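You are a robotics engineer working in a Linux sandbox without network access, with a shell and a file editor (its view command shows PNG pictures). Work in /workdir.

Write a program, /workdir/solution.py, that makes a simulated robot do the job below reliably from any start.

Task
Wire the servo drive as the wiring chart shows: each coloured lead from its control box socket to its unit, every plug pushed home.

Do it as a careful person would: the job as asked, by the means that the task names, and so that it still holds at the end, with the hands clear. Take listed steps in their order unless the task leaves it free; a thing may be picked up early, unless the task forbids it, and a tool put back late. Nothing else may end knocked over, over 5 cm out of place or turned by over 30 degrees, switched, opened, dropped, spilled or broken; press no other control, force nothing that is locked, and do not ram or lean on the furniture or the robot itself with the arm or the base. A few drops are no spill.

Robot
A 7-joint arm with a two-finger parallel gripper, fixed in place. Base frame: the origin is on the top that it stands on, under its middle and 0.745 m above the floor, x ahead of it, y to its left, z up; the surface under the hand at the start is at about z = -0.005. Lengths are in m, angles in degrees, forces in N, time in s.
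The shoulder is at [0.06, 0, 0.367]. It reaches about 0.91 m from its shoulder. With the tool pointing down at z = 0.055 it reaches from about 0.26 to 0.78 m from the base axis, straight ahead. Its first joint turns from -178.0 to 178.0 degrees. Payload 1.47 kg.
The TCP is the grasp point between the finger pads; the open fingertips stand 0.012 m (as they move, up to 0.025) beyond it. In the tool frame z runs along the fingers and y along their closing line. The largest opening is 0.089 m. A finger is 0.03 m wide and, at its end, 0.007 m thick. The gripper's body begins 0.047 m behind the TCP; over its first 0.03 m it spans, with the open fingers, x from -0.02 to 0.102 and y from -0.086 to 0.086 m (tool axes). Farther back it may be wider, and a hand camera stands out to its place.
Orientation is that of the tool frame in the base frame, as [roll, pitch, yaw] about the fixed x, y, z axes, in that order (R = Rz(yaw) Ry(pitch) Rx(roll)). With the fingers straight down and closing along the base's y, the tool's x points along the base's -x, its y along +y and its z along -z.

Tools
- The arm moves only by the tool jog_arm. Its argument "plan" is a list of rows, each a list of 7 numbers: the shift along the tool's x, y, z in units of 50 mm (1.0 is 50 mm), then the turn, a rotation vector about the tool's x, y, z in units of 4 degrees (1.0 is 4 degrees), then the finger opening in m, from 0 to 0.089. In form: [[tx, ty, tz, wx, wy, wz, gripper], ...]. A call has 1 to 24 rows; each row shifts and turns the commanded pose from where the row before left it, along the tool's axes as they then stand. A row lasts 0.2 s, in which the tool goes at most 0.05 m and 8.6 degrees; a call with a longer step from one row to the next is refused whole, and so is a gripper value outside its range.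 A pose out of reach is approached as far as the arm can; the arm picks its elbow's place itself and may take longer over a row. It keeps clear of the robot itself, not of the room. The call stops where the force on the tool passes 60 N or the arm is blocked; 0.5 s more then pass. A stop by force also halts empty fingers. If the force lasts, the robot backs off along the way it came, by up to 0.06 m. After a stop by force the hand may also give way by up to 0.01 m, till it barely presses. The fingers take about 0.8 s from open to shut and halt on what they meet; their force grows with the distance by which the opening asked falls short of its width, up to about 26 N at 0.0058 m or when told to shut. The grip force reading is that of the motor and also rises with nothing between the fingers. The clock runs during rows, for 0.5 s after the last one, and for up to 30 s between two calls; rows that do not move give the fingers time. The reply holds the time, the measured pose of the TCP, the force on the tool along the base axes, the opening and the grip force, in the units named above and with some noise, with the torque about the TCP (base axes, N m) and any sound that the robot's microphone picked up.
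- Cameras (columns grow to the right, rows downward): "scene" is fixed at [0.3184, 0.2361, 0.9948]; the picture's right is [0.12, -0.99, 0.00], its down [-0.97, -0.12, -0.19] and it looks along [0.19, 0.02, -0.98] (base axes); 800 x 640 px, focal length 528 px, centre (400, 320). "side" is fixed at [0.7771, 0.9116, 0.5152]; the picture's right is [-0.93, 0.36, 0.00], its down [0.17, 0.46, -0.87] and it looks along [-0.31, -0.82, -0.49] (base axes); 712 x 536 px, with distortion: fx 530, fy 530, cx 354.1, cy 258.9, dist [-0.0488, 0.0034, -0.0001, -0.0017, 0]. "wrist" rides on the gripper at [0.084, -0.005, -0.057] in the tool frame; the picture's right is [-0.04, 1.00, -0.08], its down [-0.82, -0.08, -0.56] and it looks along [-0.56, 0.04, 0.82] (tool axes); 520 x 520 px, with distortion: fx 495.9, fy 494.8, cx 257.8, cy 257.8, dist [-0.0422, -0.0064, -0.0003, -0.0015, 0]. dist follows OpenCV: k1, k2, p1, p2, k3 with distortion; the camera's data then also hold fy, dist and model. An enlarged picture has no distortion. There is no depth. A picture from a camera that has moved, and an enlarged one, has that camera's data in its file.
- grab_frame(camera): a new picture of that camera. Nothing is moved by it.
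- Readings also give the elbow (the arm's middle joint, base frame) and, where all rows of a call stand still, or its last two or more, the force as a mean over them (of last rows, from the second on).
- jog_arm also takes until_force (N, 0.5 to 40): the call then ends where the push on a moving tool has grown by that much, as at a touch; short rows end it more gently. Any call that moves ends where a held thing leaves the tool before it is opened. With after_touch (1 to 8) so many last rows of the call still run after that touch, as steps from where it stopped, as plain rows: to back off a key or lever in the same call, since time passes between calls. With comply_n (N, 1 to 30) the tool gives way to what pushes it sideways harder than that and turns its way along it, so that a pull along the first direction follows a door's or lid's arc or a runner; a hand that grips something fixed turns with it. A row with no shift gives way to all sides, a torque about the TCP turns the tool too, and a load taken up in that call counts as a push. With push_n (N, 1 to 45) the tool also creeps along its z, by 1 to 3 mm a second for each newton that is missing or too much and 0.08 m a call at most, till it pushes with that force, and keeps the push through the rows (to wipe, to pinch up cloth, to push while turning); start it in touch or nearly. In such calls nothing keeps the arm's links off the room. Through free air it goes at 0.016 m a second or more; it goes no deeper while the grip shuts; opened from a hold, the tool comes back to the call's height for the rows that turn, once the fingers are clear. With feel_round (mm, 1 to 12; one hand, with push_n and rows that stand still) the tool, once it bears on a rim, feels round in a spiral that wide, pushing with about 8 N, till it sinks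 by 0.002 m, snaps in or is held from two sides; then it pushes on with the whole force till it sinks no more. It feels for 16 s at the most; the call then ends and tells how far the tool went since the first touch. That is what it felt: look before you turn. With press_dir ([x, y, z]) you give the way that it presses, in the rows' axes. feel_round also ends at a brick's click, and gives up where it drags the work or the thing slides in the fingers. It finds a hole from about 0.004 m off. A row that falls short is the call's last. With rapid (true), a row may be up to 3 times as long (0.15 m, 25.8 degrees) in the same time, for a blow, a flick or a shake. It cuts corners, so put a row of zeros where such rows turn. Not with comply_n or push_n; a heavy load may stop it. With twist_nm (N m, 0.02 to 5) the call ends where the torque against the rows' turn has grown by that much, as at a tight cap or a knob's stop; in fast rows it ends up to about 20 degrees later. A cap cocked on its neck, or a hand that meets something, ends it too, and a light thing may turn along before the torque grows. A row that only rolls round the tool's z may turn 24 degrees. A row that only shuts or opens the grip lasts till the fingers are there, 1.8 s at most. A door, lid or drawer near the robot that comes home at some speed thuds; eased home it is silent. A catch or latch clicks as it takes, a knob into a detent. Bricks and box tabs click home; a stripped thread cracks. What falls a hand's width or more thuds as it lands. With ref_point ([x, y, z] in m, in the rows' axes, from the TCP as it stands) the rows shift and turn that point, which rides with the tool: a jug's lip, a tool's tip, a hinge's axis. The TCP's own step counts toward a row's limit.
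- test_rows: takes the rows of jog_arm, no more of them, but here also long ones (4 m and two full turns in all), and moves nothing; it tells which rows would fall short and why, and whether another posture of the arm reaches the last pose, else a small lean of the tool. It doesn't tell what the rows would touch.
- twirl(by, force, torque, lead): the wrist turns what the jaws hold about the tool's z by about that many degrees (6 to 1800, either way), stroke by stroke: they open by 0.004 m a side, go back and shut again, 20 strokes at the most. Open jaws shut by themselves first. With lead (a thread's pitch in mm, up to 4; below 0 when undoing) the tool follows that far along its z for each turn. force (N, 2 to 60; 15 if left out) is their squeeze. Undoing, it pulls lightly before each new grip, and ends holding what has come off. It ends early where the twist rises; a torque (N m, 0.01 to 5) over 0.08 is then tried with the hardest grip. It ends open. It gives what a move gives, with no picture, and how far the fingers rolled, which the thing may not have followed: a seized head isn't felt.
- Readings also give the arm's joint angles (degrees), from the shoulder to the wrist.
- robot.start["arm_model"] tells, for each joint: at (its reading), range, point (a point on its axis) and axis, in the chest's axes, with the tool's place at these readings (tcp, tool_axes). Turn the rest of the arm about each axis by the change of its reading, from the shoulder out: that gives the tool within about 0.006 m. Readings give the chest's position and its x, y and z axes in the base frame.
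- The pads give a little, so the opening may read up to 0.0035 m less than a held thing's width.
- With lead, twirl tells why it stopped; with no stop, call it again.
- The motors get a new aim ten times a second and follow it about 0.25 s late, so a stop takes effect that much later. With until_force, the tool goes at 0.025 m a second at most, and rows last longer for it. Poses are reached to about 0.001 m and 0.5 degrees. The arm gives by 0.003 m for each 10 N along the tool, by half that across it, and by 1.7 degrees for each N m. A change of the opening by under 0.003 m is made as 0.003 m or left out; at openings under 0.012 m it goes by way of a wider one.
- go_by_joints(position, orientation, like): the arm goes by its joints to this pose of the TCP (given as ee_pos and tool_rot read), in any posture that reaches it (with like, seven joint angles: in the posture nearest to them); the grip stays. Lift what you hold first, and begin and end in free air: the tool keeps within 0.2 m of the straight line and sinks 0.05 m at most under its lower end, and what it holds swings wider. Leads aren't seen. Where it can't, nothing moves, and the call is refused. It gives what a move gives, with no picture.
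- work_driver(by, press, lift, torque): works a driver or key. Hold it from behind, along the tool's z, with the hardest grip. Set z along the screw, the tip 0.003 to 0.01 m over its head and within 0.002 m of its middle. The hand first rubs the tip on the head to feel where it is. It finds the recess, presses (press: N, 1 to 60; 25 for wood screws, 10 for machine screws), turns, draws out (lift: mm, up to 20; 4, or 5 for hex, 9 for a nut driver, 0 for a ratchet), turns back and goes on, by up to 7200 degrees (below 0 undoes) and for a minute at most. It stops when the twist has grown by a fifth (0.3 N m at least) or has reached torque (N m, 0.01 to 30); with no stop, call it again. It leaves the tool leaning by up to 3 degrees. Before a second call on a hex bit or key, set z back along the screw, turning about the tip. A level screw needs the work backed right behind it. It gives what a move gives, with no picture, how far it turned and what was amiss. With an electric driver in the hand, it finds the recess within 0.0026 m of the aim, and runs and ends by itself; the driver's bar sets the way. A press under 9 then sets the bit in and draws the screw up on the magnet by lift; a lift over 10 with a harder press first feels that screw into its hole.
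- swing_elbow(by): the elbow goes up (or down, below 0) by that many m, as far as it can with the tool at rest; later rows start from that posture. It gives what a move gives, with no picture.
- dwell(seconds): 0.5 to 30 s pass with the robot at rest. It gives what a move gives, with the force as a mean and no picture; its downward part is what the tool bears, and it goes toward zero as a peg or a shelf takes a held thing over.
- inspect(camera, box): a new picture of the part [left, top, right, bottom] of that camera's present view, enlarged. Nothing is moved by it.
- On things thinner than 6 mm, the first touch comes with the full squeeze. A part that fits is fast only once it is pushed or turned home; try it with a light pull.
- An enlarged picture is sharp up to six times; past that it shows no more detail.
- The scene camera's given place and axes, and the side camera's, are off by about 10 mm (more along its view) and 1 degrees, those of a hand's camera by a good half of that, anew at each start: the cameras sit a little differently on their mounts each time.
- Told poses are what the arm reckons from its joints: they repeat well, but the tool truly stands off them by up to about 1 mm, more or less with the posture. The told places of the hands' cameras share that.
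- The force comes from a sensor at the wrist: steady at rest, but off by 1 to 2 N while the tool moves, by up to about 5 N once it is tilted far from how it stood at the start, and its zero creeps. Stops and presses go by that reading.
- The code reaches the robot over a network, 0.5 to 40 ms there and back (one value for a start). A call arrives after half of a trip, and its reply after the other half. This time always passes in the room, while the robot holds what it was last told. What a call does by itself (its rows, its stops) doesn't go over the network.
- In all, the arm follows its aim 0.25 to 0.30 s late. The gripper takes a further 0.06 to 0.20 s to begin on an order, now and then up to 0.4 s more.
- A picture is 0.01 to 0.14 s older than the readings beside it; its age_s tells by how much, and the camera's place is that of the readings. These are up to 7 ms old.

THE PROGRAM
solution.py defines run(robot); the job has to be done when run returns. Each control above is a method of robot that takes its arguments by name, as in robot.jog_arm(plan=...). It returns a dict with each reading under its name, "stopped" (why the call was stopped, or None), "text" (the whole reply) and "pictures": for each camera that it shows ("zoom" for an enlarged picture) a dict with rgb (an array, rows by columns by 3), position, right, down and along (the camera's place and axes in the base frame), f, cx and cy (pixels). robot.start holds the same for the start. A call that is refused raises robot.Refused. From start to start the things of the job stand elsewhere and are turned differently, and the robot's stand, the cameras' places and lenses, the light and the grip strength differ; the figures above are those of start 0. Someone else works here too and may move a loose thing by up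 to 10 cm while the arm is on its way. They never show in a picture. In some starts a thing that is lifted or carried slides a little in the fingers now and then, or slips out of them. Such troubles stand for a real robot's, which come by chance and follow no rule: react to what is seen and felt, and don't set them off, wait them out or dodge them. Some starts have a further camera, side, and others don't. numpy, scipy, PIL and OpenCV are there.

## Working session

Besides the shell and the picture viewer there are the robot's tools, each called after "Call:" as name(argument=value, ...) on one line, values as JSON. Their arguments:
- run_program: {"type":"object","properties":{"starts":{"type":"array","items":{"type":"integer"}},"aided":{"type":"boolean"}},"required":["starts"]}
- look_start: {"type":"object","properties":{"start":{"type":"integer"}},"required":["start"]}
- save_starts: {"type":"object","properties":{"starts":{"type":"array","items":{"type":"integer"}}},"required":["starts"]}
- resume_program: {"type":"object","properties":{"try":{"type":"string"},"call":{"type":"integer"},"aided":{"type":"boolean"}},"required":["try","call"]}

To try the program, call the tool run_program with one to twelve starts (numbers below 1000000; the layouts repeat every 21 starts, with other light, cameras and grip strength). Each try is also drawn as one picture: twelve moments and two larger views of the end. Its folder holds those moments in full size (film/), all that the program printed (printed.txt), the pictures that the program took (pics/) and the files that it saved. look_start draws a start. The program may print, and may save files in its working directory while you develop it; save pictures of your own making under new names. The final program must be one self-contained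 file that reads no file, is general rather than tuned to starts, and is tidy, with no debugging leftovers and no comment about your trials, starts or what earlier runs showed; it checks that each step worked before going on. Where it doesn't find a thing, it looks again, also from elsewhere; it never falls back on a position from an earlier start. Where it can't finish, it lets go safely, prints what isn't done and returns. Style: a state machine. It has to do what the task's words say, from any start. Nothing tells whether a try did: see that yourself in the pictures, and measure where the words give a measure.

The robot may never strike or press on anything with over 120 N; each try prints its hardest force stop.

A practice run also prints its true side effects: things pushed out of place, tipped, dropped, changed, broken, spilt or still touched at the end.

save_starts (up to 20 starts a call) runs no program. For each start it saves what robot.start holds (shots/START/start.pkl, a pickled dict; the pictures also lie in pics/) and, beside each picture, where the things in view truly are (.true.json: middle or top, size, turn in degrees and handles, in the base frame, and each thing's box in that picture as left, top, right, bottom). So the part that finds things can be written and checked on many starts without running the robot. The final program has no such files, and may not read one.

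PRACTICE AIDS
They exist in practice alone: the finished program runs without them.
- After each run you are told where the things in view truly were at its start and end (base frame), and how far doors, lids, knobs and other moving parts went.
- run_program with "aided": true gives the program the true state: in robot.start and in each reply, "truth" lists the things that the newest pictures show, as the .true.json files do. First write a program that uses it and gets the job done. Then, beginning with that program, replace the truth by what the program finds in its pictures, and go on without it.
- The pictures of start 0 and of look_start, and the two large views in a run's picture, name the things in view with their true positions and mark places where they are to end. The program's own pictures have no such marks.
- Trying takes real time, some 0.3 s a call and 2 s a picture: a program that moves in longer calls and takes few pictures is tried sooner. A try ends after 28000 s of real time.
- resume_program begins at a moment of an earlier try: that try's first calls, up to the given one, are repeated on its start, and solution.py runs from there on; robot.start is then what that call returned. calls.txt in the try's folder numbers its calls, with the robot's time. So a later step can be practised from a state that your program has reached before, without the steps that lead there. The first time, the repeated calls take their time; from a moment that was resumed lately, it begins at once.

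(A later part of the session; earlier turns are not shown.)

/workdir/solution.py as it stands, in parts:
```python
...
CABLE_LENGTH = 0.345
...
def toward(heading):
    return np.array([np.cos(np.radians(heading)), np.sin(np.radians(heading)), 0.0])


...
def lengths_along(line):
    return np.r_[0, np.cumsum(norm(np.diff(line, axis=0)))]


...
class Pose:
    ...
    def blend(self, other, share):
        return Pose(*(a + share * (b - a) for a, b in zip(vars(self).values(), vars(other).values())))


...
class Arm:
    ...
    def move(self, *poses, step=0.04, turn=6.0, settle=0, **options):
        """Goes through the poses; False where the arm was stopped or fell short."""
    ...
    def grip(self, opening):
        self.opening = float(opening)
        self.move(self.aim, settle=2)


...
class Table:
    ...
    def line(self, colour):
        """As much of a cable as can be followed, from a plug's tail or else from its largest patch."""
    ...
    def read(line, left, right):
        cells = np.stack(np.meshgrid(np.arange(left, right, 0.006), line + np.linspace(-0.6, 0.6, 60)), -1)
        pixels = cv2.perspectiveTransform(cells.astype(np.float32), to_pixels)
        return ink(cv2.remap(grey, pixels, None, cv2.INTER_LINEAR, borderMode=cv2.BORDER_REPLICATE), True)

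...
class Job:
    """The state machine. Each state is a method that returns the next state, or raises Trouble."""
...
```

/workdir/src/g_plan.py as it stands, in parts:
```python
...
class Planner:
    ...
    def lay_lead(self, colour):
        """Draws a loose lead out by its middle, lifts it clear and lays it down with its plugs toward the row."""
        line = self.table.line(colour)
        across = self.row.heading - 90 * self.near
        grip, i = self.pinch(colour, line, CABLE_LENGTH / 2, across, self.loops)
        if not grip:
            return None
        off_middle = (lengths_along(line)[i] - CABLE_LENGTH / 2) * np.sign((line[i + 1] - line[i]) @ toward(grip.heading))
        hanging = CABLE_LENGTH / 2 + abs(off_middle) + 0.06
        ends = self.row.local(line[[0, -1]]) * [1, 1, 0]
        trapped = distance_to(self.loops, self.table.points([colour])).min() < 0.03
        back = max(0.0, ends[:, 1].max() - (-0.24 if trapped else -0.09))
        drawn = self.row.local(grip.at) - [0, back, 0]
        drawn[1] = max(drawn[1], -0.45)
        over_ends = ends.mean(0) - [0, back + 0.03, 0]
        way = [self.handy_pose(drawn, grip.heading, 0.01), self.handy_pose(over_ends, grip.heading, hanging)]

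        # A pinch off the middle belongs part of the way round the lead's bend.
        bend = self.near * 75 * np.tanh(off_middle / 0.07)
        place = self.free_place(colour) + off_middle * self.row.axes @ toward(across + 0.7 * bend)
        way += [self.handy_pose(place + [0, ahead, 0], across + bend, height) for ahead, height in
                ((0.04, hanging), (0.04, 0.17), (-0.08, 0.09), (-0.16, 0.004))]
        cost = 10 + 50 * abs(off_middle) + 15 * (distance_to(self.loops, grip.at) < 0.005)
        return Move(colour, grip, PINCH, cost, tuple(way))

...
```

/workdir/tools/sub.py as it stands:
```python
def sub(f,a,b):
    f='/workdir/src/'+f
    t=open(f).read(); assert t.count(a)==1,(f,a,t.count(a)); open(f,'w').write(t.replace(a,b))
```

Call:
run_program(starts=[116,117,118,119,120,121,122,123,124,125,130])

```text
start 116: the program ran to its end; ended at 869 s after 436 calls; force stops 0; side effects: none; picture: runs/026_start116/film.png
truly, at the start (base frame, m): red lead middle [0.438, 0.075, 0.002]; red plug middle [0.529, 0.048, 0.006], turned -179.0 degrees; red plug middle [0.444, -0.068, 0.006], turned -144.0 degrees; blue lead middle [0.648, 0.373, 0.0]; blue plug middle [0.739, 0.309, 0.006], turned -157.0 degrees; blue plug middle [0.65, 0.249, 0.006], turned -154.0 degrees; green lead middle [0.561, 0.167, 0.0]; green plug middle [0.666, 0.123, 0.006], turned -143.0 degrees; green plug middle [0.581, 0.042, 0.006], turned -147.0 degrees; yellow lead middle [0.368, 0.051, 0.0]; yellow plug middle [0.455, -0.039, 0.006], turned -150.0 degrees; yellow plug middle [0.354, -0.049, 0.006], turned -137.0 degrees
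truly, at the end (base frame, m): red lead middle [0.688, 0.193, 0.023]; red plug middle [0.83, 0.197, 0.042], turned -139.0 degrees; red plug middle [0.665, 0.051, 0.043], turned -138.0 degrees; blue lead middle [0.621, 0.145, 0.019]; blue plug middle [0.743, 0.12, 0.042], turned -138.0 degrees; blue plug middle [0.632, 0.022, 0.042], turned -139.0 degrees; green lead middle [0.447, -0.033, 0.029]; green plug middle [0.599, -0.007, 0.042], turned -139.0 degrees; green plug middle [0.402, -0.18, 0.043], turned -138.0 degrees; yellow lead middle [0.467, 0.012, 0.019]; yellow plug middle [0.566, -0.035, 0.042], turned -139.0 degrees; yellow plug middle [0.488, -0.105, 0.042], turned -138.0 degrees; wiring chart middle [0.723, -0.153, 0.193], turned -141.0 degrees
All four leads are wired.

start 117: the program ran to its end; ended at 966 s after 478 calls; force stops 0; side effects: none; picture: runs/026_start117/film.png
truly, at the start (base frame, m): red lead middle [0.458, -0.162, -0.005]; red plug middle [0.55, -0.253, 0.001], turned -159.0 degrees; red plug middle [0.436, -0.266, 0.0], turned -152.0 degrees; blue lead middle [0.735, -0.264, -0.005]; blue plug middle [0.731, -0.363, 0.0], turned 174.0 degrees; blue plug middle [0.703, -0.361, 0.0], turned -170.0 degrees; green lead middle [0.556, -0.265, -0.005]; green plug middle [0.63, -0.36, 0.0], turned -172.0 degrees; green plug middle [0.511, -0.377, 0.0], turned -172.0 degrees; yellow lead middle [0.121, -0.254, -0.005]; yellow plug middle [0.222, -0.319, 0.0], turned -167.0 degrees; yellow plug middle [0.067, -0.384, 0.0], turned -177.0 degrees
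truly, at the end (base frame, m): red lead middle [0.655, -0.319, 0.02]; red plug middle [0.76, -0.413, 0.036], turned 179.0 degrees; red plug middle [0.539, -0.407, 0.036], turned 178.0 degrees; blue lead middle [0.587, -0.311, 0.013]; blue plug middle [0.645, -0.41, 0.036], turned 179.0 degrees; blue plug middle [0.496, -0.405, 0.036], turned 178.0 degrees; green lead middle [0.325, -0.318, 0.023]; green plug middle [0.453, -0.404, 0.036], turned 179.0 degrees; green plug middle [0.19, -0.396, 0.036], turned 178.0 degrees; yellow lead middle [0.356, -0.3, 0.013]; yellow plug middle [0.41, -0.403, 0.036], turned 178.0 degrees; yellow plug middle [0.305, -0.399, 0.036], turned 178.0 degrees; wiring chart middle [0.575, -0.61, 0.195], turned 173.0 degrees
All four leads are wired.

start 118: the program ran to its end; ended at 1008 s after 492 calls; force stops 0; side effects: none; picture: runs/026_start118/film.png
truly, at the start (base frame, m): red lead middle [0.181, -0.446, -0.003]; red plug middle [0.247, -0.35, 0.003], turned -48.0 degrees; red plug middle [0.303, -0.451, 0.003], turned -68.0 degrees; blue lead middle [0.157, -0.174, -0.002]; blue plug middle [0.264, -0.106, 0.003], turned -92.0 degrees; blue plug middle [0.251, -0.274, 0.003], turned -111.0 degrees; green lead middle [0.224, -0.281, -0.003]; green plug middle [0.314, -0.186, 0.003], turned -48.0 degrees; green plug middle [0.322, -0.299, 0.003], turned -59.0 degrees; yellow lead middle [0.14, -0.557, -0.003]; yellow plug middle [0.235, -0.502, 0.003], turned -88.0 degrees; yellow plug middle [0.249, -0.573, 0.003], turned -78.0 degrees; wiring chart middle [0.592, -0.45, 0.195], turned -88.0 degrees; binding reel middle [0.604, 0.093, 0.007], turned -74.0 degrees
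truly, at the end (base frame, m): red lead middle [0.308, -0.217, 0.021]; red plug middle [0.4, -0.112, 0.038], turned -92.0 degrees; red plug middle [0.396, -0.333, 0.038], turned -91.0 degrees; blue lead middle [0.297, -0.3, 0.015]; blue plug middle [0.398, -0.227, 0.038], turned -91.0 degrees; blue plug middle [0.395, -0.376, 0.038], turned -92.0 degrees; green lead middle [0.311, -0.549, 0.026]; green plug middle [0.395, -0.419, 0.038], turned -91.0 degrees; green plug middle [0.39, -0.682, 0.038], turned -91.0 degrees; yellow lead middle [0.293, -0.517, 0.015]; yellow plug middle [0.394, -0.461, 0.039], turned -92.0 degrees; yellow plug middle [0.392, -0.567, 0.038], turned -91.0 degrees; wiring chart middle [0.592, -0.45, 0.195], turned -88.0 degrees
All four leads are wired.

start 119: the program ran to its end; ended at 1093 s after 512 calls; force stops 0; side effects: none; picture: runs/026_start119/film.png
truly, at the start (base frame, m): red lead middle [0.256, 0.43, -0.001]; red plug middle [0.351, 0.502, 0.004], turned -83.0 degrees; red plug middle [0.366, 0.383, 0.004], turned -83.0 degrees; blue lead middle [0.158, 0.608, 0.0]; blue plug middle [0.232, 0.693, 0.004], turned -83.0 degrees; blue plug middle [0.284, 0.538, 0.004], turned -101.0 degrees; green lead middle [0.228, 0.5, 0.0]; green plug middle [0.332, 0.584, 0.004], turned -74.0 degrees; green plug middle [0.328, 0.425, 0.004], turned -95.0 degrees; yellow lead middle [0.17, 0.214, -0.001]; yellow plug middle [0.237, 0.295, 0.004], turned -88.0 degrees; yellow plug middle [0.294, 0.198, 0.004], turned -68.0 degrees
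truly, at the end (base frame, m): red lead middle [0.322, 0.609, 0.023]; red plug middle [0.417, 0.716, 0.038], turned -92.0 degrees; red plug middle [0.408, 0.493, 0.039], turned -92.0 degrees; blue lead middle [0.311, 0.532, 0.017]; blue plug middle [0.413, 0.601, 0.038], turned -92.0 degrees; blue plug middle [0.407, 0.452, 0.039], turned -93.0 degrees; green lead middle [0.32, 0.28, 0.028]; green plug middle [0.405, 0.41, 0.039], turned -92.0 degrees; green plug middle [0.395, 0.146, 0.039], turned -92.0 degrees; yellow lead middle [0.301, 0.313, 0.017]; yellow plug middle [0.404, 0.369, 0.039], turned -93.0 degrees; yellow plug middle [0.399, 0.261, 0.039], turned -92.0 degrees; wiring chart middle [0.63, 0.46, 0.204], turned -92.0 degrees
All four leads are wired.

start 120: the program ran to its end; ended at 964 s after 471 calls; force stops 0; side effects: none; picture: runs/026_start120/film.png
truly, at the start (base frame, m): red lead middle [0.145, -0.556, 0.002]; red plug middle [0.196, -0.482, 0.008], turned -78.0 degrees; red plug middle [0.284, -0.595, 0.008], turned -118.0 degrees; blue lead middle [0.138, -0.293, 0.003]; blue plug middle [0.248, -0.188, 0.008], turned -69.0 degrees; blue plug middle [0.215, -0.363, 0.008], turned -60.0 degrees; green lead middle [0.22, -0.365, 0.002]; green plug middle [0.343, -0.351, 0.008], turned -117.0 degrees; green plug middle [0.289, -0.458, 0.008], turned -117.0 degrees; yellow lead middle [0.242, -0.605, 0.003]; yellow plug middle [0.311, -0.704, 0.008], turned -178.0 degrees; yellow plug middle [0.191, -0.712, 0.008], turned -172.0 degrees; wiring chart middle [0.525, -0.426, 0.198], turned -104.0 degrees
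truly, at the end (base frame, m): red lead middle [0.26, -0.305, 0.026]; red plug middle [0.361, -0.2, 0.042], turned -94.0 degrees; red plug middle [0.341, -0.421, 0.042], turned -96.0 degrees; blue lead middle [0.246, -0.373, 0.02]; blue plug middle [0.351, -0.314, 0.042], turned -95.0 degrees; blue plug middle [0.337, -0.462, 0.042], turned -95.0 degrees; green lead middle [0.242, -0.631, 0.032]; green plug middle [0.334, -0.504, 0.042], turned -95.0 degrees; green plug middle [0.31, -0.767, 0.042], turned -96.0 degrees; yellow lead middle [0.224, -0.591, 0.021]; yellow plug middle [0.33, -0.545, 0.042], turned -95.0 degrees; yellow plug middle [0.321, -0.652, 0.042], turned -96.0 degrees; wiring chart middle [0.525, -0.426, 0.198], turned -104.0 degrees
All four leads are wired.

start 121: the program ran to its end; ended at 828 s after 424 calls; force stops 0; side effects: none; picture: runs/026_start121/film.png
truly, at the start (base frame, m): red lead middle [0.541, 0.147, 0.0]; red plug middle [0.516, 0.249, 0.006], turned -9.0 degrees; red plug middle [0.593, 0.25, 0.006], turned -4.0 degrees; blue lead middle [0.255, 0.175, 0.0]; blue plug middle [0.191, 0.275, 0.006], turned 18.0 degrees; blue plug middle [0.242, 0.259, 0.006], turned 48.0 degrees; green lead middle [0.354, 0.125, 0.002]; green plug middle [0.343, 0.239, 0.006], turned -47.0 degrees; green plug middle [0.454, 0.191, 0.006], turned -21.0 degrees; yellow lead middle [0.732, 0.085, 0.0]; yellow plug middle [0.716, 0.209, 0.006], turned -18.0 degrees; yellow plug middle [0.825, 0.152, 0.006], turned -22.0 degrees; wiring chart middle [0.579, 0.505, 0.198], turned -7.0 degrees
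truly, at the end (base frame, m): red lead middle [0.295, 0.246, 0.023]; red plug middle [0.195, 0.349, 0.04], turned -5.0 degrees; red plug middle [0.415, 0.324, 0.04], turned -7.0 degrees; blue lead middle [0.367, 0.23, 0.018]; blue plug middle [0.308, 0.336, 0.04], turned -7.0 degrees; blue plug middle [0.456, 0.319, 0.04], turned -7.0 degrees; green lead middle [0.622, 0.22, 0.03]; green plug middle [0.498, 0.314, 0.04], turned -6.0 degrees; green plug middle [0.76, 0.284, 0.04], turned -7.0 degrees; yellow lead middle [0.581, 0.203, 0.019]; yellow plug middle [0.539, 0.309, 0.041], turned -7.0 degrees; yellow plug middle [0.646, 0.297, 0.04], turned -7.0 degrees; wiring chart middle [0.579, 0.505, 0.198], turned -7.0 degrees
All four leads are wired.

start 122: the program ran to its end; ended at 829 s after 423 calls; force stops 0; side effects: none; picture: runs/026_start122/film.png
truly, at the start (base frame, m): red lead middle [0.169, -0.45, -0.003]; red plug middle [0.27, -0.421, 0.002], turned -128.0 degrees; red plug middle [0.26, -0.541, 0.002], turned -105.0 degrees; blue lead middle [0.122, -0.255, -0.003]; blue plug middle [0.236, -0.277, 0.002], turned -126.0 degrees; blue plug middle [0.194, -0.315, 0.002], turned -94.0 degrees; green lead middle [0.265, -0.395, -0.002]; green plug middle [0.376, -0.363, 0.002], turned -99.0 degrees; green plug middle [0.339, -0.495, 0.002], turned -112.0 degrees; yellow lead middle [0.202, -0.637, -0.003]; yellow plug middle [0.333, -0.629, 0.002], turned -110.0 degrees; yellow plug middle [0.257, -0.731, 0.002], turned -113.0 degrees
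truly, at the end (base frame, m): red lead middle [0.281, -0.296, 0.02]; red plug middle [0.364, -0.179, 0.037], turned -86.0 degrees; red plug middle [0.377, -0.402, 0.037], turned -87.0 degrees; blue lead middle [0.276, -0.372, 0.015]; blue plug middle [0.371, -0.294, 0.037], turned -87.0 degrees; blue plug middle [0.38, -0.443, 0.037], turned -87.0 degrees; green lead middle [0.313, -0.618, 0.026]; green plug middle [0.382, -0.484, 0.037], turned -86.0 degrees; green plug middle [0.398, -0.748, 0.037], turned -87.0 degrees; yellow lead middle [0.287, -0.59, 0.015]; yellow plug middle [0.385, -0.525, 0.037], turned -86.0 degrees; yellow plug middle [0.391, -0.633, 0.037], turned -86.0 degrees; wiring chart middle [0.597, -0.486, 0.206], turned -87.0 degrees
All four leads are wired.

start 123: the program ran to its end; ended at 1026 s after 497 calls; force stops 0; side effects: none; picture: runs/026_start123/film.png
truly, at the start (base frame, m): red lead middle [0.263, -0.278, -0.001]; red plug middle [0.39, -0.292, 0.002], turned -123.0 degrees; red plug middle [0.306, -0.372, 0.002], turned -128.0 degrees; blue lead middle [0.225, -0.071, -0.004]; blue plug middle [0.313, 0.005, 0.002], turned -71.0 degrees; blue plug middle [0.337, -0.089, 0.002], turned -89.0 degrees; green lead middle [0.261, -0.266, -0.002]; green plug middle [0.344, -0.172, 0.002], turned -69.0 degrees; green plug middle [0.379, -0.32, 0.002], turned -90.0 degrees; yellow lead middle [0.164, -0.514, -0.004]; yellow plug middle [0.29, -0.448, 0.002], turned -83.0 degrees; yellow plug middle [0.233, -0.601, 0.002], turned -125.0 degrees
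truly, at the end (base frame, m): red lead middle [0.315, -0.199, 0.023]; red plug middle [0.404, -0.084, 0.037], turned -91.0 degrees; red plug middle [0.402, -0.305, 0.036], turned -91.0 degrees; blue lead middle [0.305, -0.273, 0.014]; blue plug middle [0.403, -0.199, 0.037], turned -90.0 degrees; blue plug middle [0.402, -0.348, 0.037], turned -91.0 degrees; green lead middle [0.321, -0.524, 0.024]; green plug middle [0.401, -0.39, 0.037], turned -90.0 degrees; green plug middle [0.398, -0.654, 0.037], turned -91.0 degrees; yellow lead middle [0.302, -0.499, 0.014]; yellow plug middle [0.401, -0.432, 0.037], turned -90.0 degrees; yellow plug middle [0.4, -0.539, 0.037], turned -91.0 degrees; wiring chart middle [0.623, -0.464, 0.203], turned -92.0 degrees
xxAll four leads are wired.

start 124: the program ran to its end; ended at 829 s after 423 calls; force stops 0; side effects: none; picture: runs/026_start124/film.png
truly, at the start (base frame, m): red lead middle [0.201, -0.417, -0.004]; red plug middle [0.31, -0.351, 0.001], turned -91.0 degrees; red plug middle [0.296, -0.509, 0.001], turned -111.0 degrees; blue lead middle [0.22, -0.165, -0.005]; blue plug middle [0.299, -0.095, 0.001], turned -83.0 degrees; blue plug middle [0.338, -0.167, 0.001], turned -69.0 degrees; green lead middle [0.224, -0.382, -0.005]; green plug middle [0.34, -0.324, 0.001], turned -85.0 degrees; green plug middle [0.317, -0.428, 0.001], turned -81.0 degrees; yellow lead middle [0.149, -0.611, -0.005]; yellow plug middle [0.25, -0.558, 0.001], turned -97.0 degrees; yellow plug middle [0.258, -0.671, 0.001], turned -90.0 degrees; wiring chart middle [0.587, -0.393, 0.185], turned -85.0 degrees
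truly, at the end (base frame, m): red lead middle [0.301, -0.278, 0.018]; red plug middle [0.378, -0.156, 0.038], turned -86.0 degrees; red plug middle [0.4, -0.374, 0.037], turned -85.0 degrees; blue lead middle [0.298, -0.354, 0.014]; blue plug middle [0.39, -0.27, 0.038], turned -84.0 degrees; blue plug middle [0.404, -0.417, 0.037], turned -85.0 degrees; green lead middle [0.341, -0.601, 0.026]; green plug middle [0.409, -0.461, 0.037], turned -85.0 degrees; green plug middle [0.435, -0.723, 0.037], turned -85.0 degrees; yellow lead middle [0.316, -0.568, 0.015]; yellow plug middle [0.413, -0.505, 0.037], turned -85.0 degrees; yellow plug middle [0.423, -0.608, 0.037], turned -85.0 degrees; wiring chart middle [0.587, -0.393, 0.185], turned -85.0 degrees
All four leads are wired.

start 125: the program ran to its end; ended at 1178 s after 560 calls; force stops 0; side effects: none; picture: runs/026_start125/film.png
truly, at the start (base frame, m): red lead middle [0.546, 0.142, -0.005]; red plug middle [0.505, 0.253, 0.0], turned -11.0 degrees; red plug middle [0.597, 0.232, 0.0], turned 20.0 degrees; blue lead middle [0.179, 0.194, -0.006]; blue plug middle [0.205, 0.305, 0.0], turned -35.0 degrees; blue plug middle [0.219, 0.275, 0.0], turned -1.0 degrees; green lead middle [0.357, 0.218, -0.006]; green plug middle [0.241, 0.291, 0.0], turned 39.0 degrees; green plug middle [0.445, 0.328, 0.0], turned -46.0 degrees; yellow lead middle [0.61, 0.211, -0.006]; yellow plug middle [0.595, 0.331, 0.0], turned -23.0 degrees; yellow plug middle [0.706, 0.285, 0.0], turned -23.0 degrees
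truly, at the end (base frame, m): red lead middle [0.296, 0.24, 0.022]; red plug middle [0.183, 0.326, 0.037], turned 3.0 degrees; red plug middle [0.402, 0.338, 0.036], turned 3.0 degrees; blue lead middle [0.375, 0.238, 0.019]; blue plug middle [0.445, 0.34, 0.036], turned -177.0 degrees; blue plug middle [0.297, 0.332, 0.036], turned -177.0 degrees; green lead middle [0.626, 0.272, 0.017]; green plug middle [0.489, 0.343, 0.036], turned 3.0 degrees; green plug middle [0.752, 0.357, 0.036], turned 2.0 degrees; yellow lead middle [0.592, 0.246, 0.015]; yellow plug middle [0.532, 0.345, 0.036], turned 2.0 degrees; yellow plug middle [0.637, 0.351, 0.036], turned 3.0 degrees; wiring chart middle [0.338, 0.52, 0.199], turned 8.0 degrees
All four leads are wired.

start 130: the program ran to its end; ended at 1111 s after 517 calls; force stops 0; side effects: none; picture: runs/026_start130/film.png
truly, at the start (base frame, m): red lead middle [0.315, 0.063, -0.005]; red plug middle [0.427, 0.106, -0.001], turned -99.0 degrees; red plug middle [0.406, -0.014, 0.0], turned -100.0 degrees; blue lead middle [0.505, 0.398, -0.006]; blue plug middle [0.602, 0.319, -0.001], turned -156.0 degrees; blue plug middle [0.521, 0.314, -0.001], turned -115.0 degrees; green lead middle [0.487, 0.181, -0.006]; green plug middle [0.611, 0.217, -0.001], turned -99.0 degrees; green plug middle [0.565, 0.123, -0.001], turned -77.0 degrees; yellow lead middle [0.287, -0.006, -0.005]; yellow plug middle [0.388, -0.07, -0.001], turned -152.0 degrees; yellow plug middle [0.282, -0.125, -0.001], turned -153.0 degrees
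truly, at the end (base frame, m): red lead middle [0.584, 0.213, 0.018]; red plug middle [0.726, 0.233, 0.033], turned -133.0 degrees; red plug middle [0.575, 0.069, 0.034], turned -133.0 degrees; blue lead middle [0.528, 0.164, 0.012]; blue plug middle [0.649, 0.149, 0.033], turned -133.0 degrees; blue plug middle [0.547, 0.039, 0.033], turned -133.0 degrees; green lead middle [0.372, -0.036, 0.014]; green plug middle [0.519, 0.009, 0.033], turned -132.0 degrees; green plug middle [0.339, -0.185, 0.034], turned -133.0 degrees; yellow lead middle [0.38, 0.008, 0.014]; yellow plug middle [0.491, -0.021, 0.034], turned -133.0 degrees; yellow plug middle [0.417, -0.1, 0.034], turned -133.0 degrees; wiring chart middle [0.703, -0.075, 0.202], turned -135.0 degrees
All four leads are wired.
```

```bash
cd /workdir; ls runs/026_start130 | grep -v plan; for d in runs/025* runs/026*; do echo -n "$(basename $d): $(grep '^INSERT' $d/trace.txt | grep -c snap)/$(grep -c '^INSERT' $d/trace.txt) snaps, max push $(grep '^INSERT' $d/trace.txt | sed 's/.*max //' | awk '{print $1}' | sort -n | tail -1), lays $(grep -c 'STATE lay_out' $d/trace.txt), final off "; grep '^OFF' $d/trace.txt | tail -8 | awk '{printf "%s ",$4}'; echo; done
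```

```text
calls.txt
film
film.png
kept.pkl
log.pkl
pics
printed.txt
solution.py
trace.txt
025_start105: 8/8 snaps, max push 21.7, lays 4, final off 0.9 1.3 0.9 0.1 0.5 -0.1 0.3 0.7 
025_start106: 8/8 snaps, max push 30.5, lays 5, final off 0.8 0.4 0.0 0.0 1.2 -0.2 0.6 0.2 
025_start107: 8/8 snaps, max push 31.0, lays 3, final off -0.2 0.2 0.2 -0.4 -0.0 -0.4 -0.4 -0.4 
025_start108: 8/8 snaps, max push 32.5, lays 3, final off 0.6 0.6 0.8 0.2 0.8 0.8 0.0 0.6 
025_start109: 8/8 snaps, max push 31.5, lays 16, final off 0.3 0.3 -0.1 1.1 0.5 0.9 -0.3 1.7 
025_start110: 8/8 snaps, max push 18.4, lays 1, final off 0.9 0.1 0.5 0.1 -0.1 -0.1 0.1 -0.5 
025_start111: 8/8 snaps, max push 27.8, lays 4, final off 0.2 0.4 0.6 0.4 0.8 0.2 -0.0 -1.2 
025_start112: 8/8 snaps, max push 23.9, lays 4, final off 0.4 0.6 0.4 0.4 -0.4 -0.2 -0.0 -0.2 
025_start113: 8/8 snaps, max push 21.3, lays 4, final off 0.3 -0.7 -0.5 -0.1 -0.3 0.3 0.1 -0.1 
025_start114: 8/8 snaps, max push 26.3, lays 3, final off 0.1 0.5 0.1 -0.1 0.3 0.3 0.5 0.3 
025_start115: 8/8 snaps, max push 31.7, lays 4, final off -0.3 0.3 0.1 -0.7 -2.1 -0.5 1.7 -0.3 
026_start116: 8/8 snaps, max push 20.4, lays 3, final off -0.4 -0.2 0.6 -0.8 0.4 1.0 -0.2 0.0 
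026_start117: 8/8 snaps, max push 25.5, lays 4, final off 0.4 0.6 0.8 0.4 0.4 0.6 0.0 -0.8 
026_start118: 8/8 snaps, max push 29.9, lays 5, final off 0.8 0.2 0.4 -0.0 0.2 -0.4 -0.2 -0.2 
026_start119: 8/8 snaps, max push 20.6, lays 6, final off 0.6 0.2 0.4 0.2 -0.0 -0.2 1.2 0.4 
026_start120: 8/8 snaps, max push 32.1, lays 3, final off 0.5 0.9 1.1 0.3 0.9 0.3 -0.3 0.1 
026_start121: 8/8 snaps, max push 30.1, lays 2, final off 0.8 -0.6 0.2 -0.4 0.6 0.0 -0.2 0.6 
026_start122: 8/8 snaps, max push 18.4, lays 3, final off 0.5 0.7 0.1 0.3 0.1 0.1 -0.7 -0.3 
026_start123: 8/8 snaps, max push 23.8, lays 5, final off 0.3 0.9 0.1 -0.3 -0.1 0.3 0.3 -0.1 
026_start124: 8/8 snaps, max push 26.9, lays 2, final off 0.2 0.0 -0.2 -0.4 0.4 -0.6 0.0 -0.2 
026_start125: 8/8 snaps, max push 30.4, lays 7, final off -0.0 0.6 0.4 0.6 0.2 -0.6 0.4 0.4 
026_start130: 8/8 snaps, max push 25.4, lays 6, final off 0.3 0.5 0.5 0.1 -0.3 -0.1 0.5 0.1 
```

View /workdir/runs/026_start130/film.png

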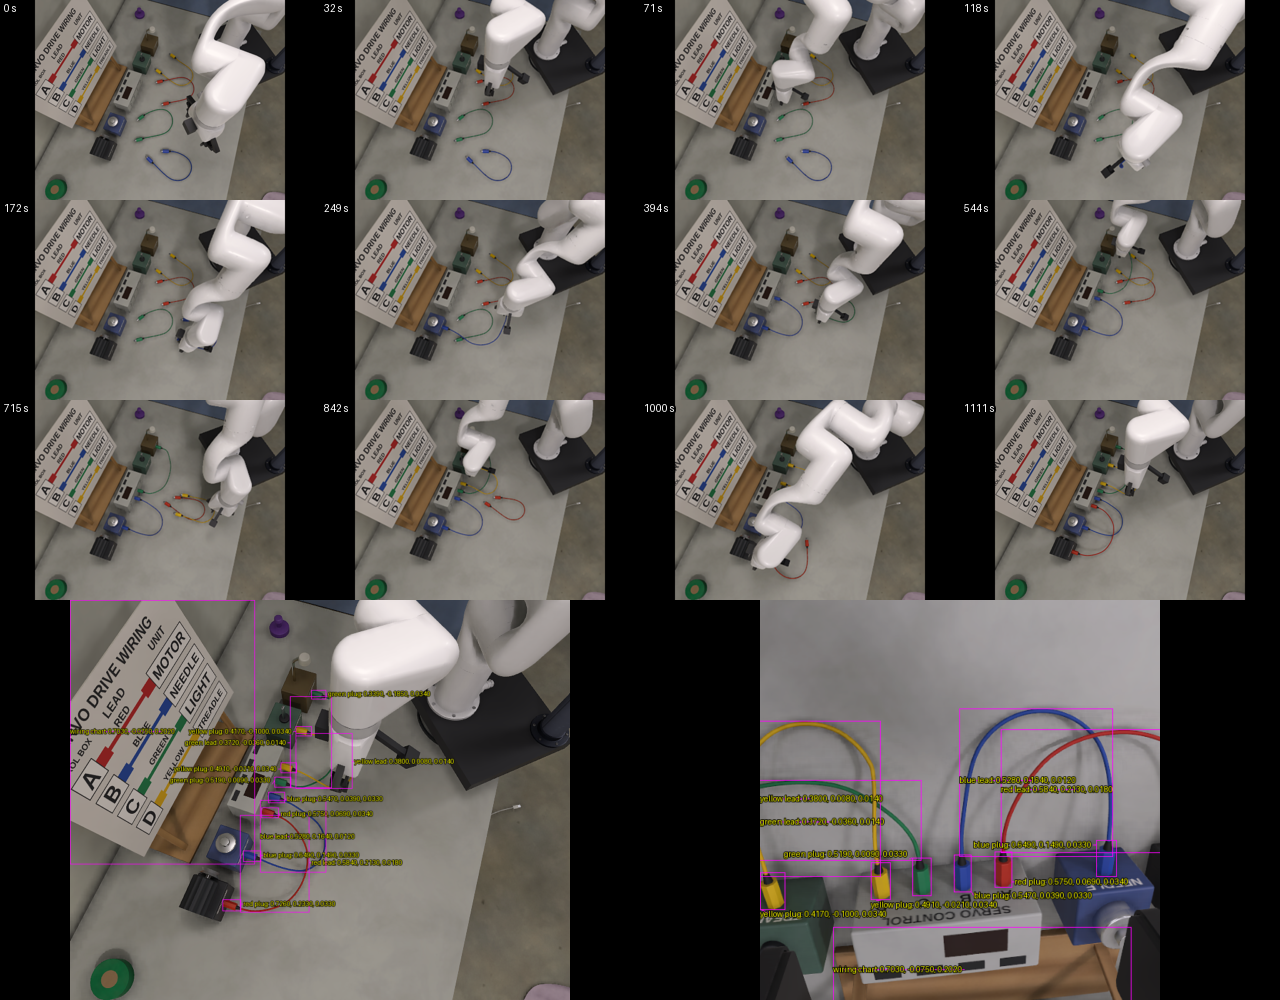

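```bash
cd /workdir && cat > /tmp/e.py <<'EOF'
exec(open('/workdir/tools/sub.py').read())
sub('g_plan.py','''        off_middle = (lengths_along(line)[i] - CABLE_LENGTH / 2) * np.sign((line[i + 1] - line[i]) @ toward(grip.heading))
''','''        sense = np.sign((line[i + 1] - line[i]) @ toward(grip.heading))
        off_middle = sense * (lengths_along(line)[i] - CABLE_LENGTH / 2)
''')
EOF
python /tmp/e.py && cp -r src src_v6 && cat > tools/drop.py <<'EOF'
_rng = np.random.default_rng(); _drops = []
_tow = Job.tow
def tow(job, *poses):
    if len(_drops) < 3 and _rng.random() < 0.35:
        k = int(_rng.integers(0 if job.move.plug else 2, len(poses)))
        _tow(job, *poses[:k])
        _tow(job, job.arm.aim.blend(poses[k], _rng.uniform(0.2, 1)))
        _drops.append(1); print('DROP', job.robot.n, job.move.colour, job.move.socket, round(job.arm.aim.at[2], 2))
        job.arm.grip(0.03); job.arm.grip(0.0)
        poses = poses[k:]
    _tow(job, *poses)
Job.tow = tow
EOF
tools/build.sh && cat tools/drop.py >> solution.py
```

```text
(no output)
```

Call:
run_program(starts=[42,43,46,49,50,51,52,54,60,62], aided=true)

```text
start 42: the program ran to its end; ended at 1111 s after 571 calls; force stops 0; side effects: none; picture: runs/027_start42/film.png
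truly, at the start (base frame, m): red lead middle [0.375, 0.219, -0.001]; red plug middle [0.486, 0.279, 0.003], turned -89.0 degrees; red plug middle [0.461, 0.111, 0.003], turned -116.0 degrees; blue lead middle [0.518, 0.464, -0.003]; blue plug middle [0.639, 0.49, 0.003], turned -114.0 degrees; blue plug middle [0.571, 0.336, 0.003], turned -133.0 degrees; green lead middle [0.442, 0.285, -0.003]; green plug middle [0.561, 0.288, 0.003], turned -119.0 degrees; green plug middle [0.504, 0.183, 0.003], turned -119.0 degrees; yellow lead middle [0.33, 0.095, -0.003]; yellow plug middle [0.461, 0.047, 0.003], turned -132.0 degrees; yellow plug middle [0.335, 0.0, 0.003], turned -112.0 degrees; wiring chart middle [0.738, -0.015, 0.192], turned -135.0 degrees
truly, at the end (base frame, m): red lead middle [0.621, 0.305, 0.024]; red plug middle [0.759, 0.332, 0.037], turned -129.0 degrees; red plug middle [0.62, 0.159, 0.038], turned -129.0 degrees; blue lead middle [0.564, 0.247, 0.016]; blue plug middle [0.687, 0.243, 0.038], turned -129.0 degrees; blue plug middle [0.594, 0.126, 0.037], turned -129.0 degrees; green lead middle [0.422, 0.041, 0.026]; green plug middle [0.568, 0.094, 0.037], turned -128.0 degrees; green plug middle [0.402, -0.112, 0.038], turned -129.0 degrees; yellow lead middle [0.431, 0.085, 0.015]; yellow plug middle [0.542, 0.062, 0.037], turned -129.0 degrees; yellow plug middle [0.474, -0.022, 0.037], turned -129.0 degrees; wiring chart middle [0.738, -0.015, 0.192], turned -135.0 degrees
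DROP 69 yellow 3 0.08
72 carry: the fingers don't hold the lead
DROP 134 yellow 6 0.08
137 carry: the fingers don't hold the lead
DROP 162 yellow 6 0.08
165 carry: the fingers don't hold the lead
All four leads are wired.

start 43: the program ran to its end; ended at 1270 s after 616 calls; force stops 0; side effects: none; picture: runs/027_start43/film.png
truly, at the start (base frame, m): red lead middle [0.221, -0.541, -0.002]; red plug middle [0.324, -0.447, 0.004], turned -67.0 degrees; red plug middle [0.318, -0.588, 0.004], turned -72.0 degrees; blue lead middle [0.237, -0.254, -0.002]; blue plug middle [0.31, -0.164, 0.004], turned -54.0 degrees; blue plug middle [0.35, -0.244, 0.004], turned -63.0 degrees; green lead middle [0.192, -0.436, -0.002]; green plug middle [0.251, -0.351, 0.004], turned -52.0 degrees; green plug middle [0.283, -0.377, 0.004], turned -33.0 degrees; yellow lead middle [0.195, -0.67, -0.002]; yellow plug middle [0.296, -0.684, 0.004], turned -134.0 degrees; yellow plug middle [0.272, -0.765, 0.004], turned -118.0 degrees
truly, at the end (base frame, m): red lead middle [0.261, -0.281, 0.031]; red plug middle [0.345, -0.394, 0.039], turned 86.0 degrees; red plug middle [0.359, -0.174, 0.04], turned 86.0 degrees; blue lead middle [0.248, -0.351, 0.017]; blue plug middle [0.352, -0.289, 0.04], turned -93.0 degrees; blue plug middle [0.342, -0.437, 0.04], turned -94.0 degrees; green lead middle [0.25, -0.606, 0.026]; green plug middle [0.339, -0.481, 0.039], turned -93.0 degrees; green plug middle [0.322, -0.743, 0.04], turned -95.0 degrees; yellow lead middle [0.231, -0.57, 0.016]; yellow plug middle [0.336, -0.523, 0.04], turned -94.0 degrees; yellow plug middle [0.329, -0.628, 0.04], turned -94.0 degrees; wiring chart middle [0.539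, -0.578, 0.21], turned -89.0 degrees
DROP 131 yellow 3 0.08
134 carry: the fingers don't hold the lead
DROP 279 blue None 0.25
282 lay_out: the fingers don't hold the lead
305 pick: the fingers don't hold the lead
322 pick: the fingers met something
DROP 406 blue 5 0.06
409 carry: the fingers don't hold the lead
459 pick: the fingers met something
All four leads are wired.

start 46: the program ran to its end; ended at 958 s after 460 calls; force stops 0; side effects: none; picture: runs/027_start46/film.png
truly, at the start (base frame, m): red lead middle [0.315, 0.063, -0.005]; red plug middle [0.427, 0.106, -0.001], turned -99.0 degrees; red plug middle [0.406, -0.014, 0.0], turned -100.0 degrees; blue lead middle [0.505, 0.398, -0.006]; blue plug middle [0.602, 0.319, -0.001], turned -157.0 degrees; blue plug middle [0.521, 0.313, -0.001], turned -116.0 degrees; green lead middle [0.487, 0.181, -0.006]; green plug middle [0.611, 0.217, -0.001], turned -99.0 degrees; green plug middle [0.565, 0.123, -0.001], turned -77.0 degrees; yellow lead middle [0.287, -0.006, -0.005]; yellow plug middle [0.388, -0.07, -0.001], turned -152.0 degrees; yellow plug middle [0.282, -0.125, -0.001], turned -153.0 degrees
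truly, at the end (base frame, m): red lead middle [0.588, 0.214, 0.018]; red plug middle [0.726, 0.233, 0.033], turned -132.0 degrees; red plug middle [0.575, 0.069, 0.033], turned -133.0 degrees; blue lead middle [0.528, 0.164, 0.011]; blue plug middle [0.649, 0.149, 0.033], turned -133.0 degrees; blue plug middle [0.547, 0.039, 0.033], turned -133.0 degrees; green lead middle [0.371, -0.034, 0.022]; green plug middle [0.519, 0.009, 0.033], turned -133.0 degrees; green plug middle [0.339, -0.185, 0.034], turned -132.0 degrees; yellow lead middle [0.379, 0.007, 0.012]; yellow plug middle [0.491, -0.021, 0.033], turned -133.0 degrees; yellow plug middle [0.417, -0.101, 0.033], turned -133.0 degrees; wiring chart middle [0.703, -0.075, 0.202], turned -135.0 degrees
DROP 158 green None 0.21
161 lay_out: the fingers don't hold the lead
DROP 359 green None 0.15
All four leads are wired.

start 49: the program ran to its end; ended at 1109 s after 566 calls; force stops 0; side effects: none; picture: runs/027_start49/film.png
truly, at the start (base frame, m): red lead middle [0.221, -0.476, -0.007]; red plug middle [0.329, -0.445, -0.002], turned -119.0 degrees; red plug middle [0.305, -0.577, -0.002], turned -101.0 degrees; blue lead middle [0.209, -0.134, -0.007]; blue plug middle [0.312, -0.152, -0.002], turned -137.0 degrees; blue plug middle [0.273, -0.238, -0.002], turned -121.0 degrees; green lead middle [0.245, -0.46, -0.006]; green plug middle [0.319, -0.353, -0.002], turned -63.0 degrees; green plug middle [0.366, -0.537, -0.002], turned -101.0 degrees; yellow lead middle [0.195, -0.593, -0.007]; yellow plug middle [0.312, -0.63, -0.002], turned -120.0 degrees; yellow plug middle [0.248, -0.67, -0.002], turned -108.0 degrees; wiring chart middle [0.601, -0.442,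 0.182], turned -91.0 degrees
truly, at the end (base frame, m): red lead middle [0.291, -0.228, 0.017]; red plug middle [0.381, -0.119, 0.033], turned -90.0 degrees; red plug middle [0.383, -0.341, 0.033], turned -90.0 degrees; blue lead middle [0.284, -0.306, 0.011]; blue plug middle [0.382, -0.233, 0.033], turned -90.0 degrees; blue plug middle [0.383, -0.383, 0.033], turned -90.0 degrees; green lead middle [0.306, -0.557, 0.026]; green plug middle [0.385, -0.688, 0.033], turned 89.0 degrees; green plug middle [0.383, -0.425, 0.033], turned 91.0 degrees; yellow lead middle [0.283, -0.516, 0.011]; yellow plug middle [0.383, -0.466, 0.033], turned -90.0 degrees; yellow plug middle [0.384, -0.574, 0.033], turned -90.0 degrees; wiring chart middle [0.601, -0.442, 0.182], turned -91.0 degrees
DROP 68 blue 1 0.06
71 carry: the fingers don't hold the lead
DROP 282 green None 0.21
285 lay_out: the fingers don't hold the lead
DROP 433 green 7 0.06
436 carry: the fingers don't hold the lead
All four leads are wired.

start 50: the program ran to its end; ended at 1067 s after 524 calls; force stops 0; side effects: none; picture: runs/027_start50/film.png
truly, at the start (base frame, m): red lead middle [0.489, 0.174, 0.0]; red plug middle [0.587, 0.101, 0.004], turned -154.0 degrees; red plug middle [0.479, 0.059, 0.004], turned -159.0 degrees; blue lead middle [0.655, 0.273, -0.001]; blue plug middle [0.775, 0.276, 0.004], turned -119.0 degrees; blue plug middle [0.718, 0.167, 0.004], turned -121.0 degrees; green lead middle [0.533, 0.158, -0.001]; green plug middle [0.664, 0.165, 0.004], turned -116.0 degrees; green plug middle [0.583, 0.051, 0.004], turned -117.0 degrees; yellow lead middle [0.305, -0.185, -0.001]; yellow plug middle [0.432, -0.152, 0.004], turned -98.0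 degrees; yellow plug middle [0.377, -0.274, 0.004], turned -104.0 degrees; pattern weight middle [0.327, -0.467, 0.022], turned -152.0 degrees
truly, at the end (base frame, m): red lead middle [0.689, 0.164, 0.019]; red plug middle [0.831, 0.164, 0.04], turned -140.0 degrees; red plug middle [0.661, 0.025, 0.04], turned -141.0 degrees; blue lead middle [0.623, 0.123, 0.018]; blue plug middle [0.742, 0.092, 0.04], turned -141.0 degrees; blue plug middle [0.627, -0.003, 0.04], turned -140.0 degrees; green lead middle [0.44, -0.051, 0.031]; green plug middle [0.594, -0.03, 0.04], turned -140.0 degrees; green plug middle [0.391, -0.197, 0.04], turned -141.0 degrees; yellow lead middle [0.448, -0.021, 0.022]; yellow plug middle [0.48, -0.124, 0.04], turned 39.0 degrees; yellow plug middle [0.561, -0.057, 0.04], turned 39.0 degrees; wiring chart middle [0.754, -0.137, 0.212], turned -140.0 degrees
DROP 105 red None 0.06
108 lay_out: the fingers don't hold the lead
DROP 130 red 0 0.08
133 carry: the fingers don't hold the lead
DROP 225 yellow None 0.11
228 lay_out: the fingers don't hold the lead
All four leads are wired.

start 51: the program ran to its end; ended at 1131 s after 580 calls; force stops 0; side effects: none; picture: runs/027_start51/film.png
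truly, at the start (base frame, m): red lead middle [0.095, -0.406, -0.005]; red plug middle [0.18, -0.368, -0.001], turned -122.0 degrees; red plug middle [0.205, -0.492, -0.001], turned -111.0 degrees; blue lead middle [0.117, -0.176, -0.006]; blue plug middle [0.229, -0.134, -0.001], turned -93.0 degrees; blue plug middle [0.212, -0.23, -0.001], turned -90.0 degrees; green lead middle [0.026, -0.349, -0.006]; green plug middle [0.133, -0.279, -0.001], turned -86.0 degrees; green plug middle [0.121, -0.385, -0.001], turned -68.0 degrees; yellow lead middle [0.009, -0.635, -0.006]; yellow plug middle [0.111, -0.602, -0.001], turned -93.0 degrees; yellow plug middle [0.113, -0.697, -0.001], turned -111.0 degrees; wiring chart middle [0.454, -0.455, 0.203], turned -97.0 degrees
truly, at the end (base frame, m): red lead middle [0.174, -0.293, 0.023]; red plug middle [0.252, -0.414, 0.034], turned 83.0 degrees; red plug middle [0.276, -0.194, 0.035], turned 83.0 degrees; blue lead middle [0.157, -0.369, 0.012]; blue plug middle [0.263, -0.308, 0.035], turned -96.0 degrees; blue plug middle [0.247, -0.456, 0.034], turned -97.0 degrees; green lead middle [0.148, -0.621, 0.024]; green plug middle [0.242, -0.497, 0.035], turned -96.0 degrees; green plug middle [0.213, -0.76, 0.034], turned -97.0 degrees; yellow lead middle [0.13, -0.591, 0.013]; yellow plug middle [0.237, -0.539, 0.034], turned -97.0 degrees; yellow plug middle [0.225, -0.645, 0.034], turned -97.0 degrees; wiring chart middle [0.454, -0.455, 0.203], turned -97.0 degrees
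DROP 221 red None 0.28
224 lay_out: the fingers don't hold the lead
DROP 325 red 4 0.05
328 carry: the fingers don't hold the lead
DROP 458 green 2 0.07
461 carry: the fingers don't hold the lead
477 approach: the lead is not where it was, or can't be gripped
All four leads are wired.

start 52: the program ran to its end; ended at 1190 s after 589 calls; force stops 0; side effects: none; picture: runs/027_start52/film.png
truly, at the start (base frame, m): red lead middle [0.672, 0.214, 0.001]; red plug middle [0.609, 0.317, 0.007], turned 2.0 degrees; red plug middle [0.729, 0.321, 0.007], turned 2.0 degrees; blue lead middle [0.306, 0.078, 0.001]; blue plug middle [0.183, 0.104, 0.007], turned 46.0 degrees; blue plug middle [0.293, 0.208, 0.007], turned 40.0 degrees; green lead middle [0.463, 0.126, 0.001]; green plug middle [0.392, 0.209, 0.007], turned 11.0 degrees; green plug middle [0.471, 0.242, 0.007], turned 14.0 degrees; yellow lead middle [0.803, -0.005, 0.001]; yellow plug middle [0.687, 0.049, 0.007], turned 47.0 degrees; yellow plug middle [0.838, 0.126, 0.007], turned 10.0 degrees
truly, at the end (base frame, m): red lead middle [0.315, 0.209, 0.027]; red plug middle [0.213, 0.308, 0.043], turned -5.0 degrees; red plug middle [0.432, 0.293, 0.043], turned -4.0 degrees; blue lead middle [0.391, 0.196, 0.02]; blue plug middle [0.328, 0.3, 0.043], turned -4.0 degrees; blue plug middle [0.476, 0.29, 0.043], turned -4.0 degrees; green lead middle [0.645, 0.198, 0.026]; green plug middle [0.52, 0.287, 0.043], turned -4.0 degrees; green plug middle [0.782, 0.269, 0.043], turned -5.0 degrees; yellow lead middle [0.607, 0.18, 0.027]; yellow plug middle [0.667, 0.277, 0.043], turned 176.0 degrees; yellow plug middle [0.563, 0.284, 0.043], turned 176.0 degrees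; wiring chart middle [0.535, 0.482, 0.202], turned -2.0 degrees
DROP 108 blue 5 0.11
111 carry: the fingers don't hold the lead
DROP 236 red 4 0.08
239 carry: the fingers don't hold the lead
DROP 262 red 4 0.06
265 carry: the fingers don't hold the lead
All four leads are wired.

start 54: the program ran to its end; ended at 1203 s after 597 calls; force stops 0; side effects: none; picture: runs/027_start54/film.png
truly, at the start (base frame, m): red lead middle [0.457, -0.162, -0.005]; red plug middle [0.557, -0.25, 0.001], turned -148.0 degrees; red plug middle [0.436, -0.266, 0.0], turned -152.0 degrees; blue lead middle [0.737, -0.257, -0.005]; blue plug middle [0.737, -0.338, 0.0], turned 170.0 degrees; blue plug middle [0.686, -0.374, 0.0], turned 173.0 degrees; green lead middle [0.556, -0.265, -0.005]; green plug middle [0.63, -0.36, 0.0], turned -172.0 degrees; green plug middle [0.511, -0.377, 0.0], turned -172.0 degrees; yellow lead middle [0.124, -0.252, -0.005]; yellow plug middle [0.218, -0.314, 0.0], turned -176.0 degrees; yellow plug middle [0.067, -0.384, 0.0], turned -177.0 degrees; wiring chart middle [0.575, -0.61, 0.195], turned 173.0 degrees
truly, at the end (base frame, m): red lead middle [0.652, -0.319, 0.018]; red plug middle [0.759, -0.412, 0.036], turned 179.0 degrees; red plug middle [0.539, -0.407, 0.036], turned 178.0 degrees; blue lead middle [0.584, -0.31, 0.014]; blue plug middle [0.645, -0.41, 0.036], turned 178.0 degrees; blue plug middle [0.496, -0.405, 0.036], turned 178.0 degrees; green lead middle [0.323, -0.319, 0.024]; green plug middle [0.453, -0.404, 0.036], turned 179.0 degrees; green plug middle [0.19, -0.396, 0.036], turned 179.0 degrees; yellow lead middle [0.357, -0.3, 0.014]; yellow plug middle [0.41, -0.403, 0.036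], turned 178.0 degrees; yellow plug middle [0.305, -0.4, 0.036], turned 178.0 degrees; wiring chart middle [0.575, -0.61, 0.195], turned 173.0 degrees
DROP 140 blue None 0.25
143 lay_out: the fingers don't hold the lead
193 lay_out: the lead has caught on something
DROP 217 red 4 0.07
220 carry: the fingers don't hold the lead
xxno snap 283 red 4
push again 287 red 4
DROP 430 green 7 0.07
433 carry: the fingers don't hold the lead
All four leads are wired.

start 60: the program ran to its end; ended at 1273 s after 603 calls; force stops 0; side effects: none; picture: runs/027_start60/film.png
truly, at the start (base frame, m): red lead middle [0.263, -0.278, -0.001]; red plug middle [0.39, -0.292, 0.002], turned -123.0 degrees; red plug middle [0.306, -0.37, 0.002], turned -127.0 degrees; blue lead middle [0.223, -0.069, -0.004]; blue plug middle [0.312, 0.006, 0.002], turned -71.0 degrees; blue plug middle [0.333, -0.088, 0.002], turned -89.0 degrees; green lead middle [0.261, -0.267, -0.002]; green plug middle [0.343, -0.171, 0.002], turned -67.0 degrees; green plug middle [0.379, -0.32, 0.002], turned -90.0 degrees; yellow lead middle [0.164, -0.514, -0.004]; yellow plug middle [0.29, -0.448, 0.002], turned -83.0 degrees; yellow plug middle [0.233, -0.601, 0.002], turned -125.0 degrees
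truly, at the end (base frame, m): red lead middle [0.315, -0.199, 0.023]; red plug middle [0.404, -0.084, 0.037], turned -90.0 degrees; red plug middle [0.402, -0.305, 0.037], turned -91.0 degrees; blue lead middle [0.308, -0.257, 0.022]; blue plug middle [0.402, -0.347, 0.037], turned 89.0 degrees; blue plug middle [0.403, -0.199, 0.037], turned 90.0 degrees; green lead middle [0.319, -0.519, 0.034]; green plug middle [0.398, -0.653, 0.037], turned 88.0 degrees; green plug middle [0.401, -0.39, 0.036], turned 89.0 degrees; yellow lead middle [0.302, -0.499, 0.015]; yellow plug middle [0.401, -0.432, 0.036], turned -91.0 degrees; yellow plug middle [0.4, -0.539, 0.037], turned -91.0 degrees; wiring chart middle [0.623, -0.464, 0.203], turned -92.0 degrees
DROP 69 yellow 6 0.1
72 carry: the fingers don't hold the lead
DROP 96 yellow 6 0.1
99 carry: the fingers don't hold the lead
DROP 251 green None 0.14
254 lay_out: the fingers don't hold the lead
xxxAll four leads are wired.

start 62: the program ran to its end; ended at 1057 s after 560 calls; force stops 0; side effects: none; picture: runs/027_start62/film.png
truly, at the start (base frame, m): red lead middle [0.546, 0.142, -0.005]; red plug middle [0.505, 0.253, 0.0], turned -11.0 degrees; red plug middle [0.596, 0.231, 0.0], turned 21.0 degrees; blue lead middle [0.182, 0.195, -0.006]; blue plug middle [0.209, 0.304, 0.0], turned -37.0 degrees; blue plug middle [0.226, 0.276, 0.0], turned -5.0 degrees; green lead middle [0.355, 0.218, -0.006]; green plug middle [0.249, 0.294, 0.0], turned 37.0 degrees; green plug middle [0.419, 0.33, 0.0], turned -34.0 degrees; yellow lead middle [0.61, 0.211, -0.006]; yellow plug middle [0.595, 0.331, 0.0], turned -23.0 degrees; yellow plug middle [0.706, 0.285, 0.0], turned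 -23.0 degrees
truly, at the end (base frame, m): red lead middle [0.295, 0.24, 0.02]; red plug middle [0.183, 0.326, 0.036], turned 3.0 degrees; red plug middle [0.402, 0.338, 0.036], turned 3.0 degrees; blue lead middle [0.377, 0.237, 0.014]; blue plug middle [0.297, 0.332, 0.037], turned 3.0 degrees; blue plug middle [0.445, 0.34, 0.036], turned 2.0 degrees; green lead middle [0.627, 0.272, 0.019]; green plug middle [0.489, 0.343, 0.037], turned 3.0 degrees; green plug middle [0.751, 0.357, 0.036], turned 2.0 degrees; yellow lead middle [0.593, 0.246, 0.014]; yellow plug middle [0.533, 0.345, 0.036], turned 3.0 degrees; yellow plug middle [0.637, 0.351, 0.036], turned 3.0 degrees; wiring chart middle [0.338, 0.52, 0.199], turned 8.0 degrees
DROP 68 green None 0.13
71 lay_out: the fingers don't hold the lead
137 lay_out: the lead has caught on something
DROP 160 green 2 0.07
163 carry: the fingers don't hold the lead
xxDROP 247 blue 1 0.1
250 carry: the fingers don't hold the lead
All four leads are wired.
```

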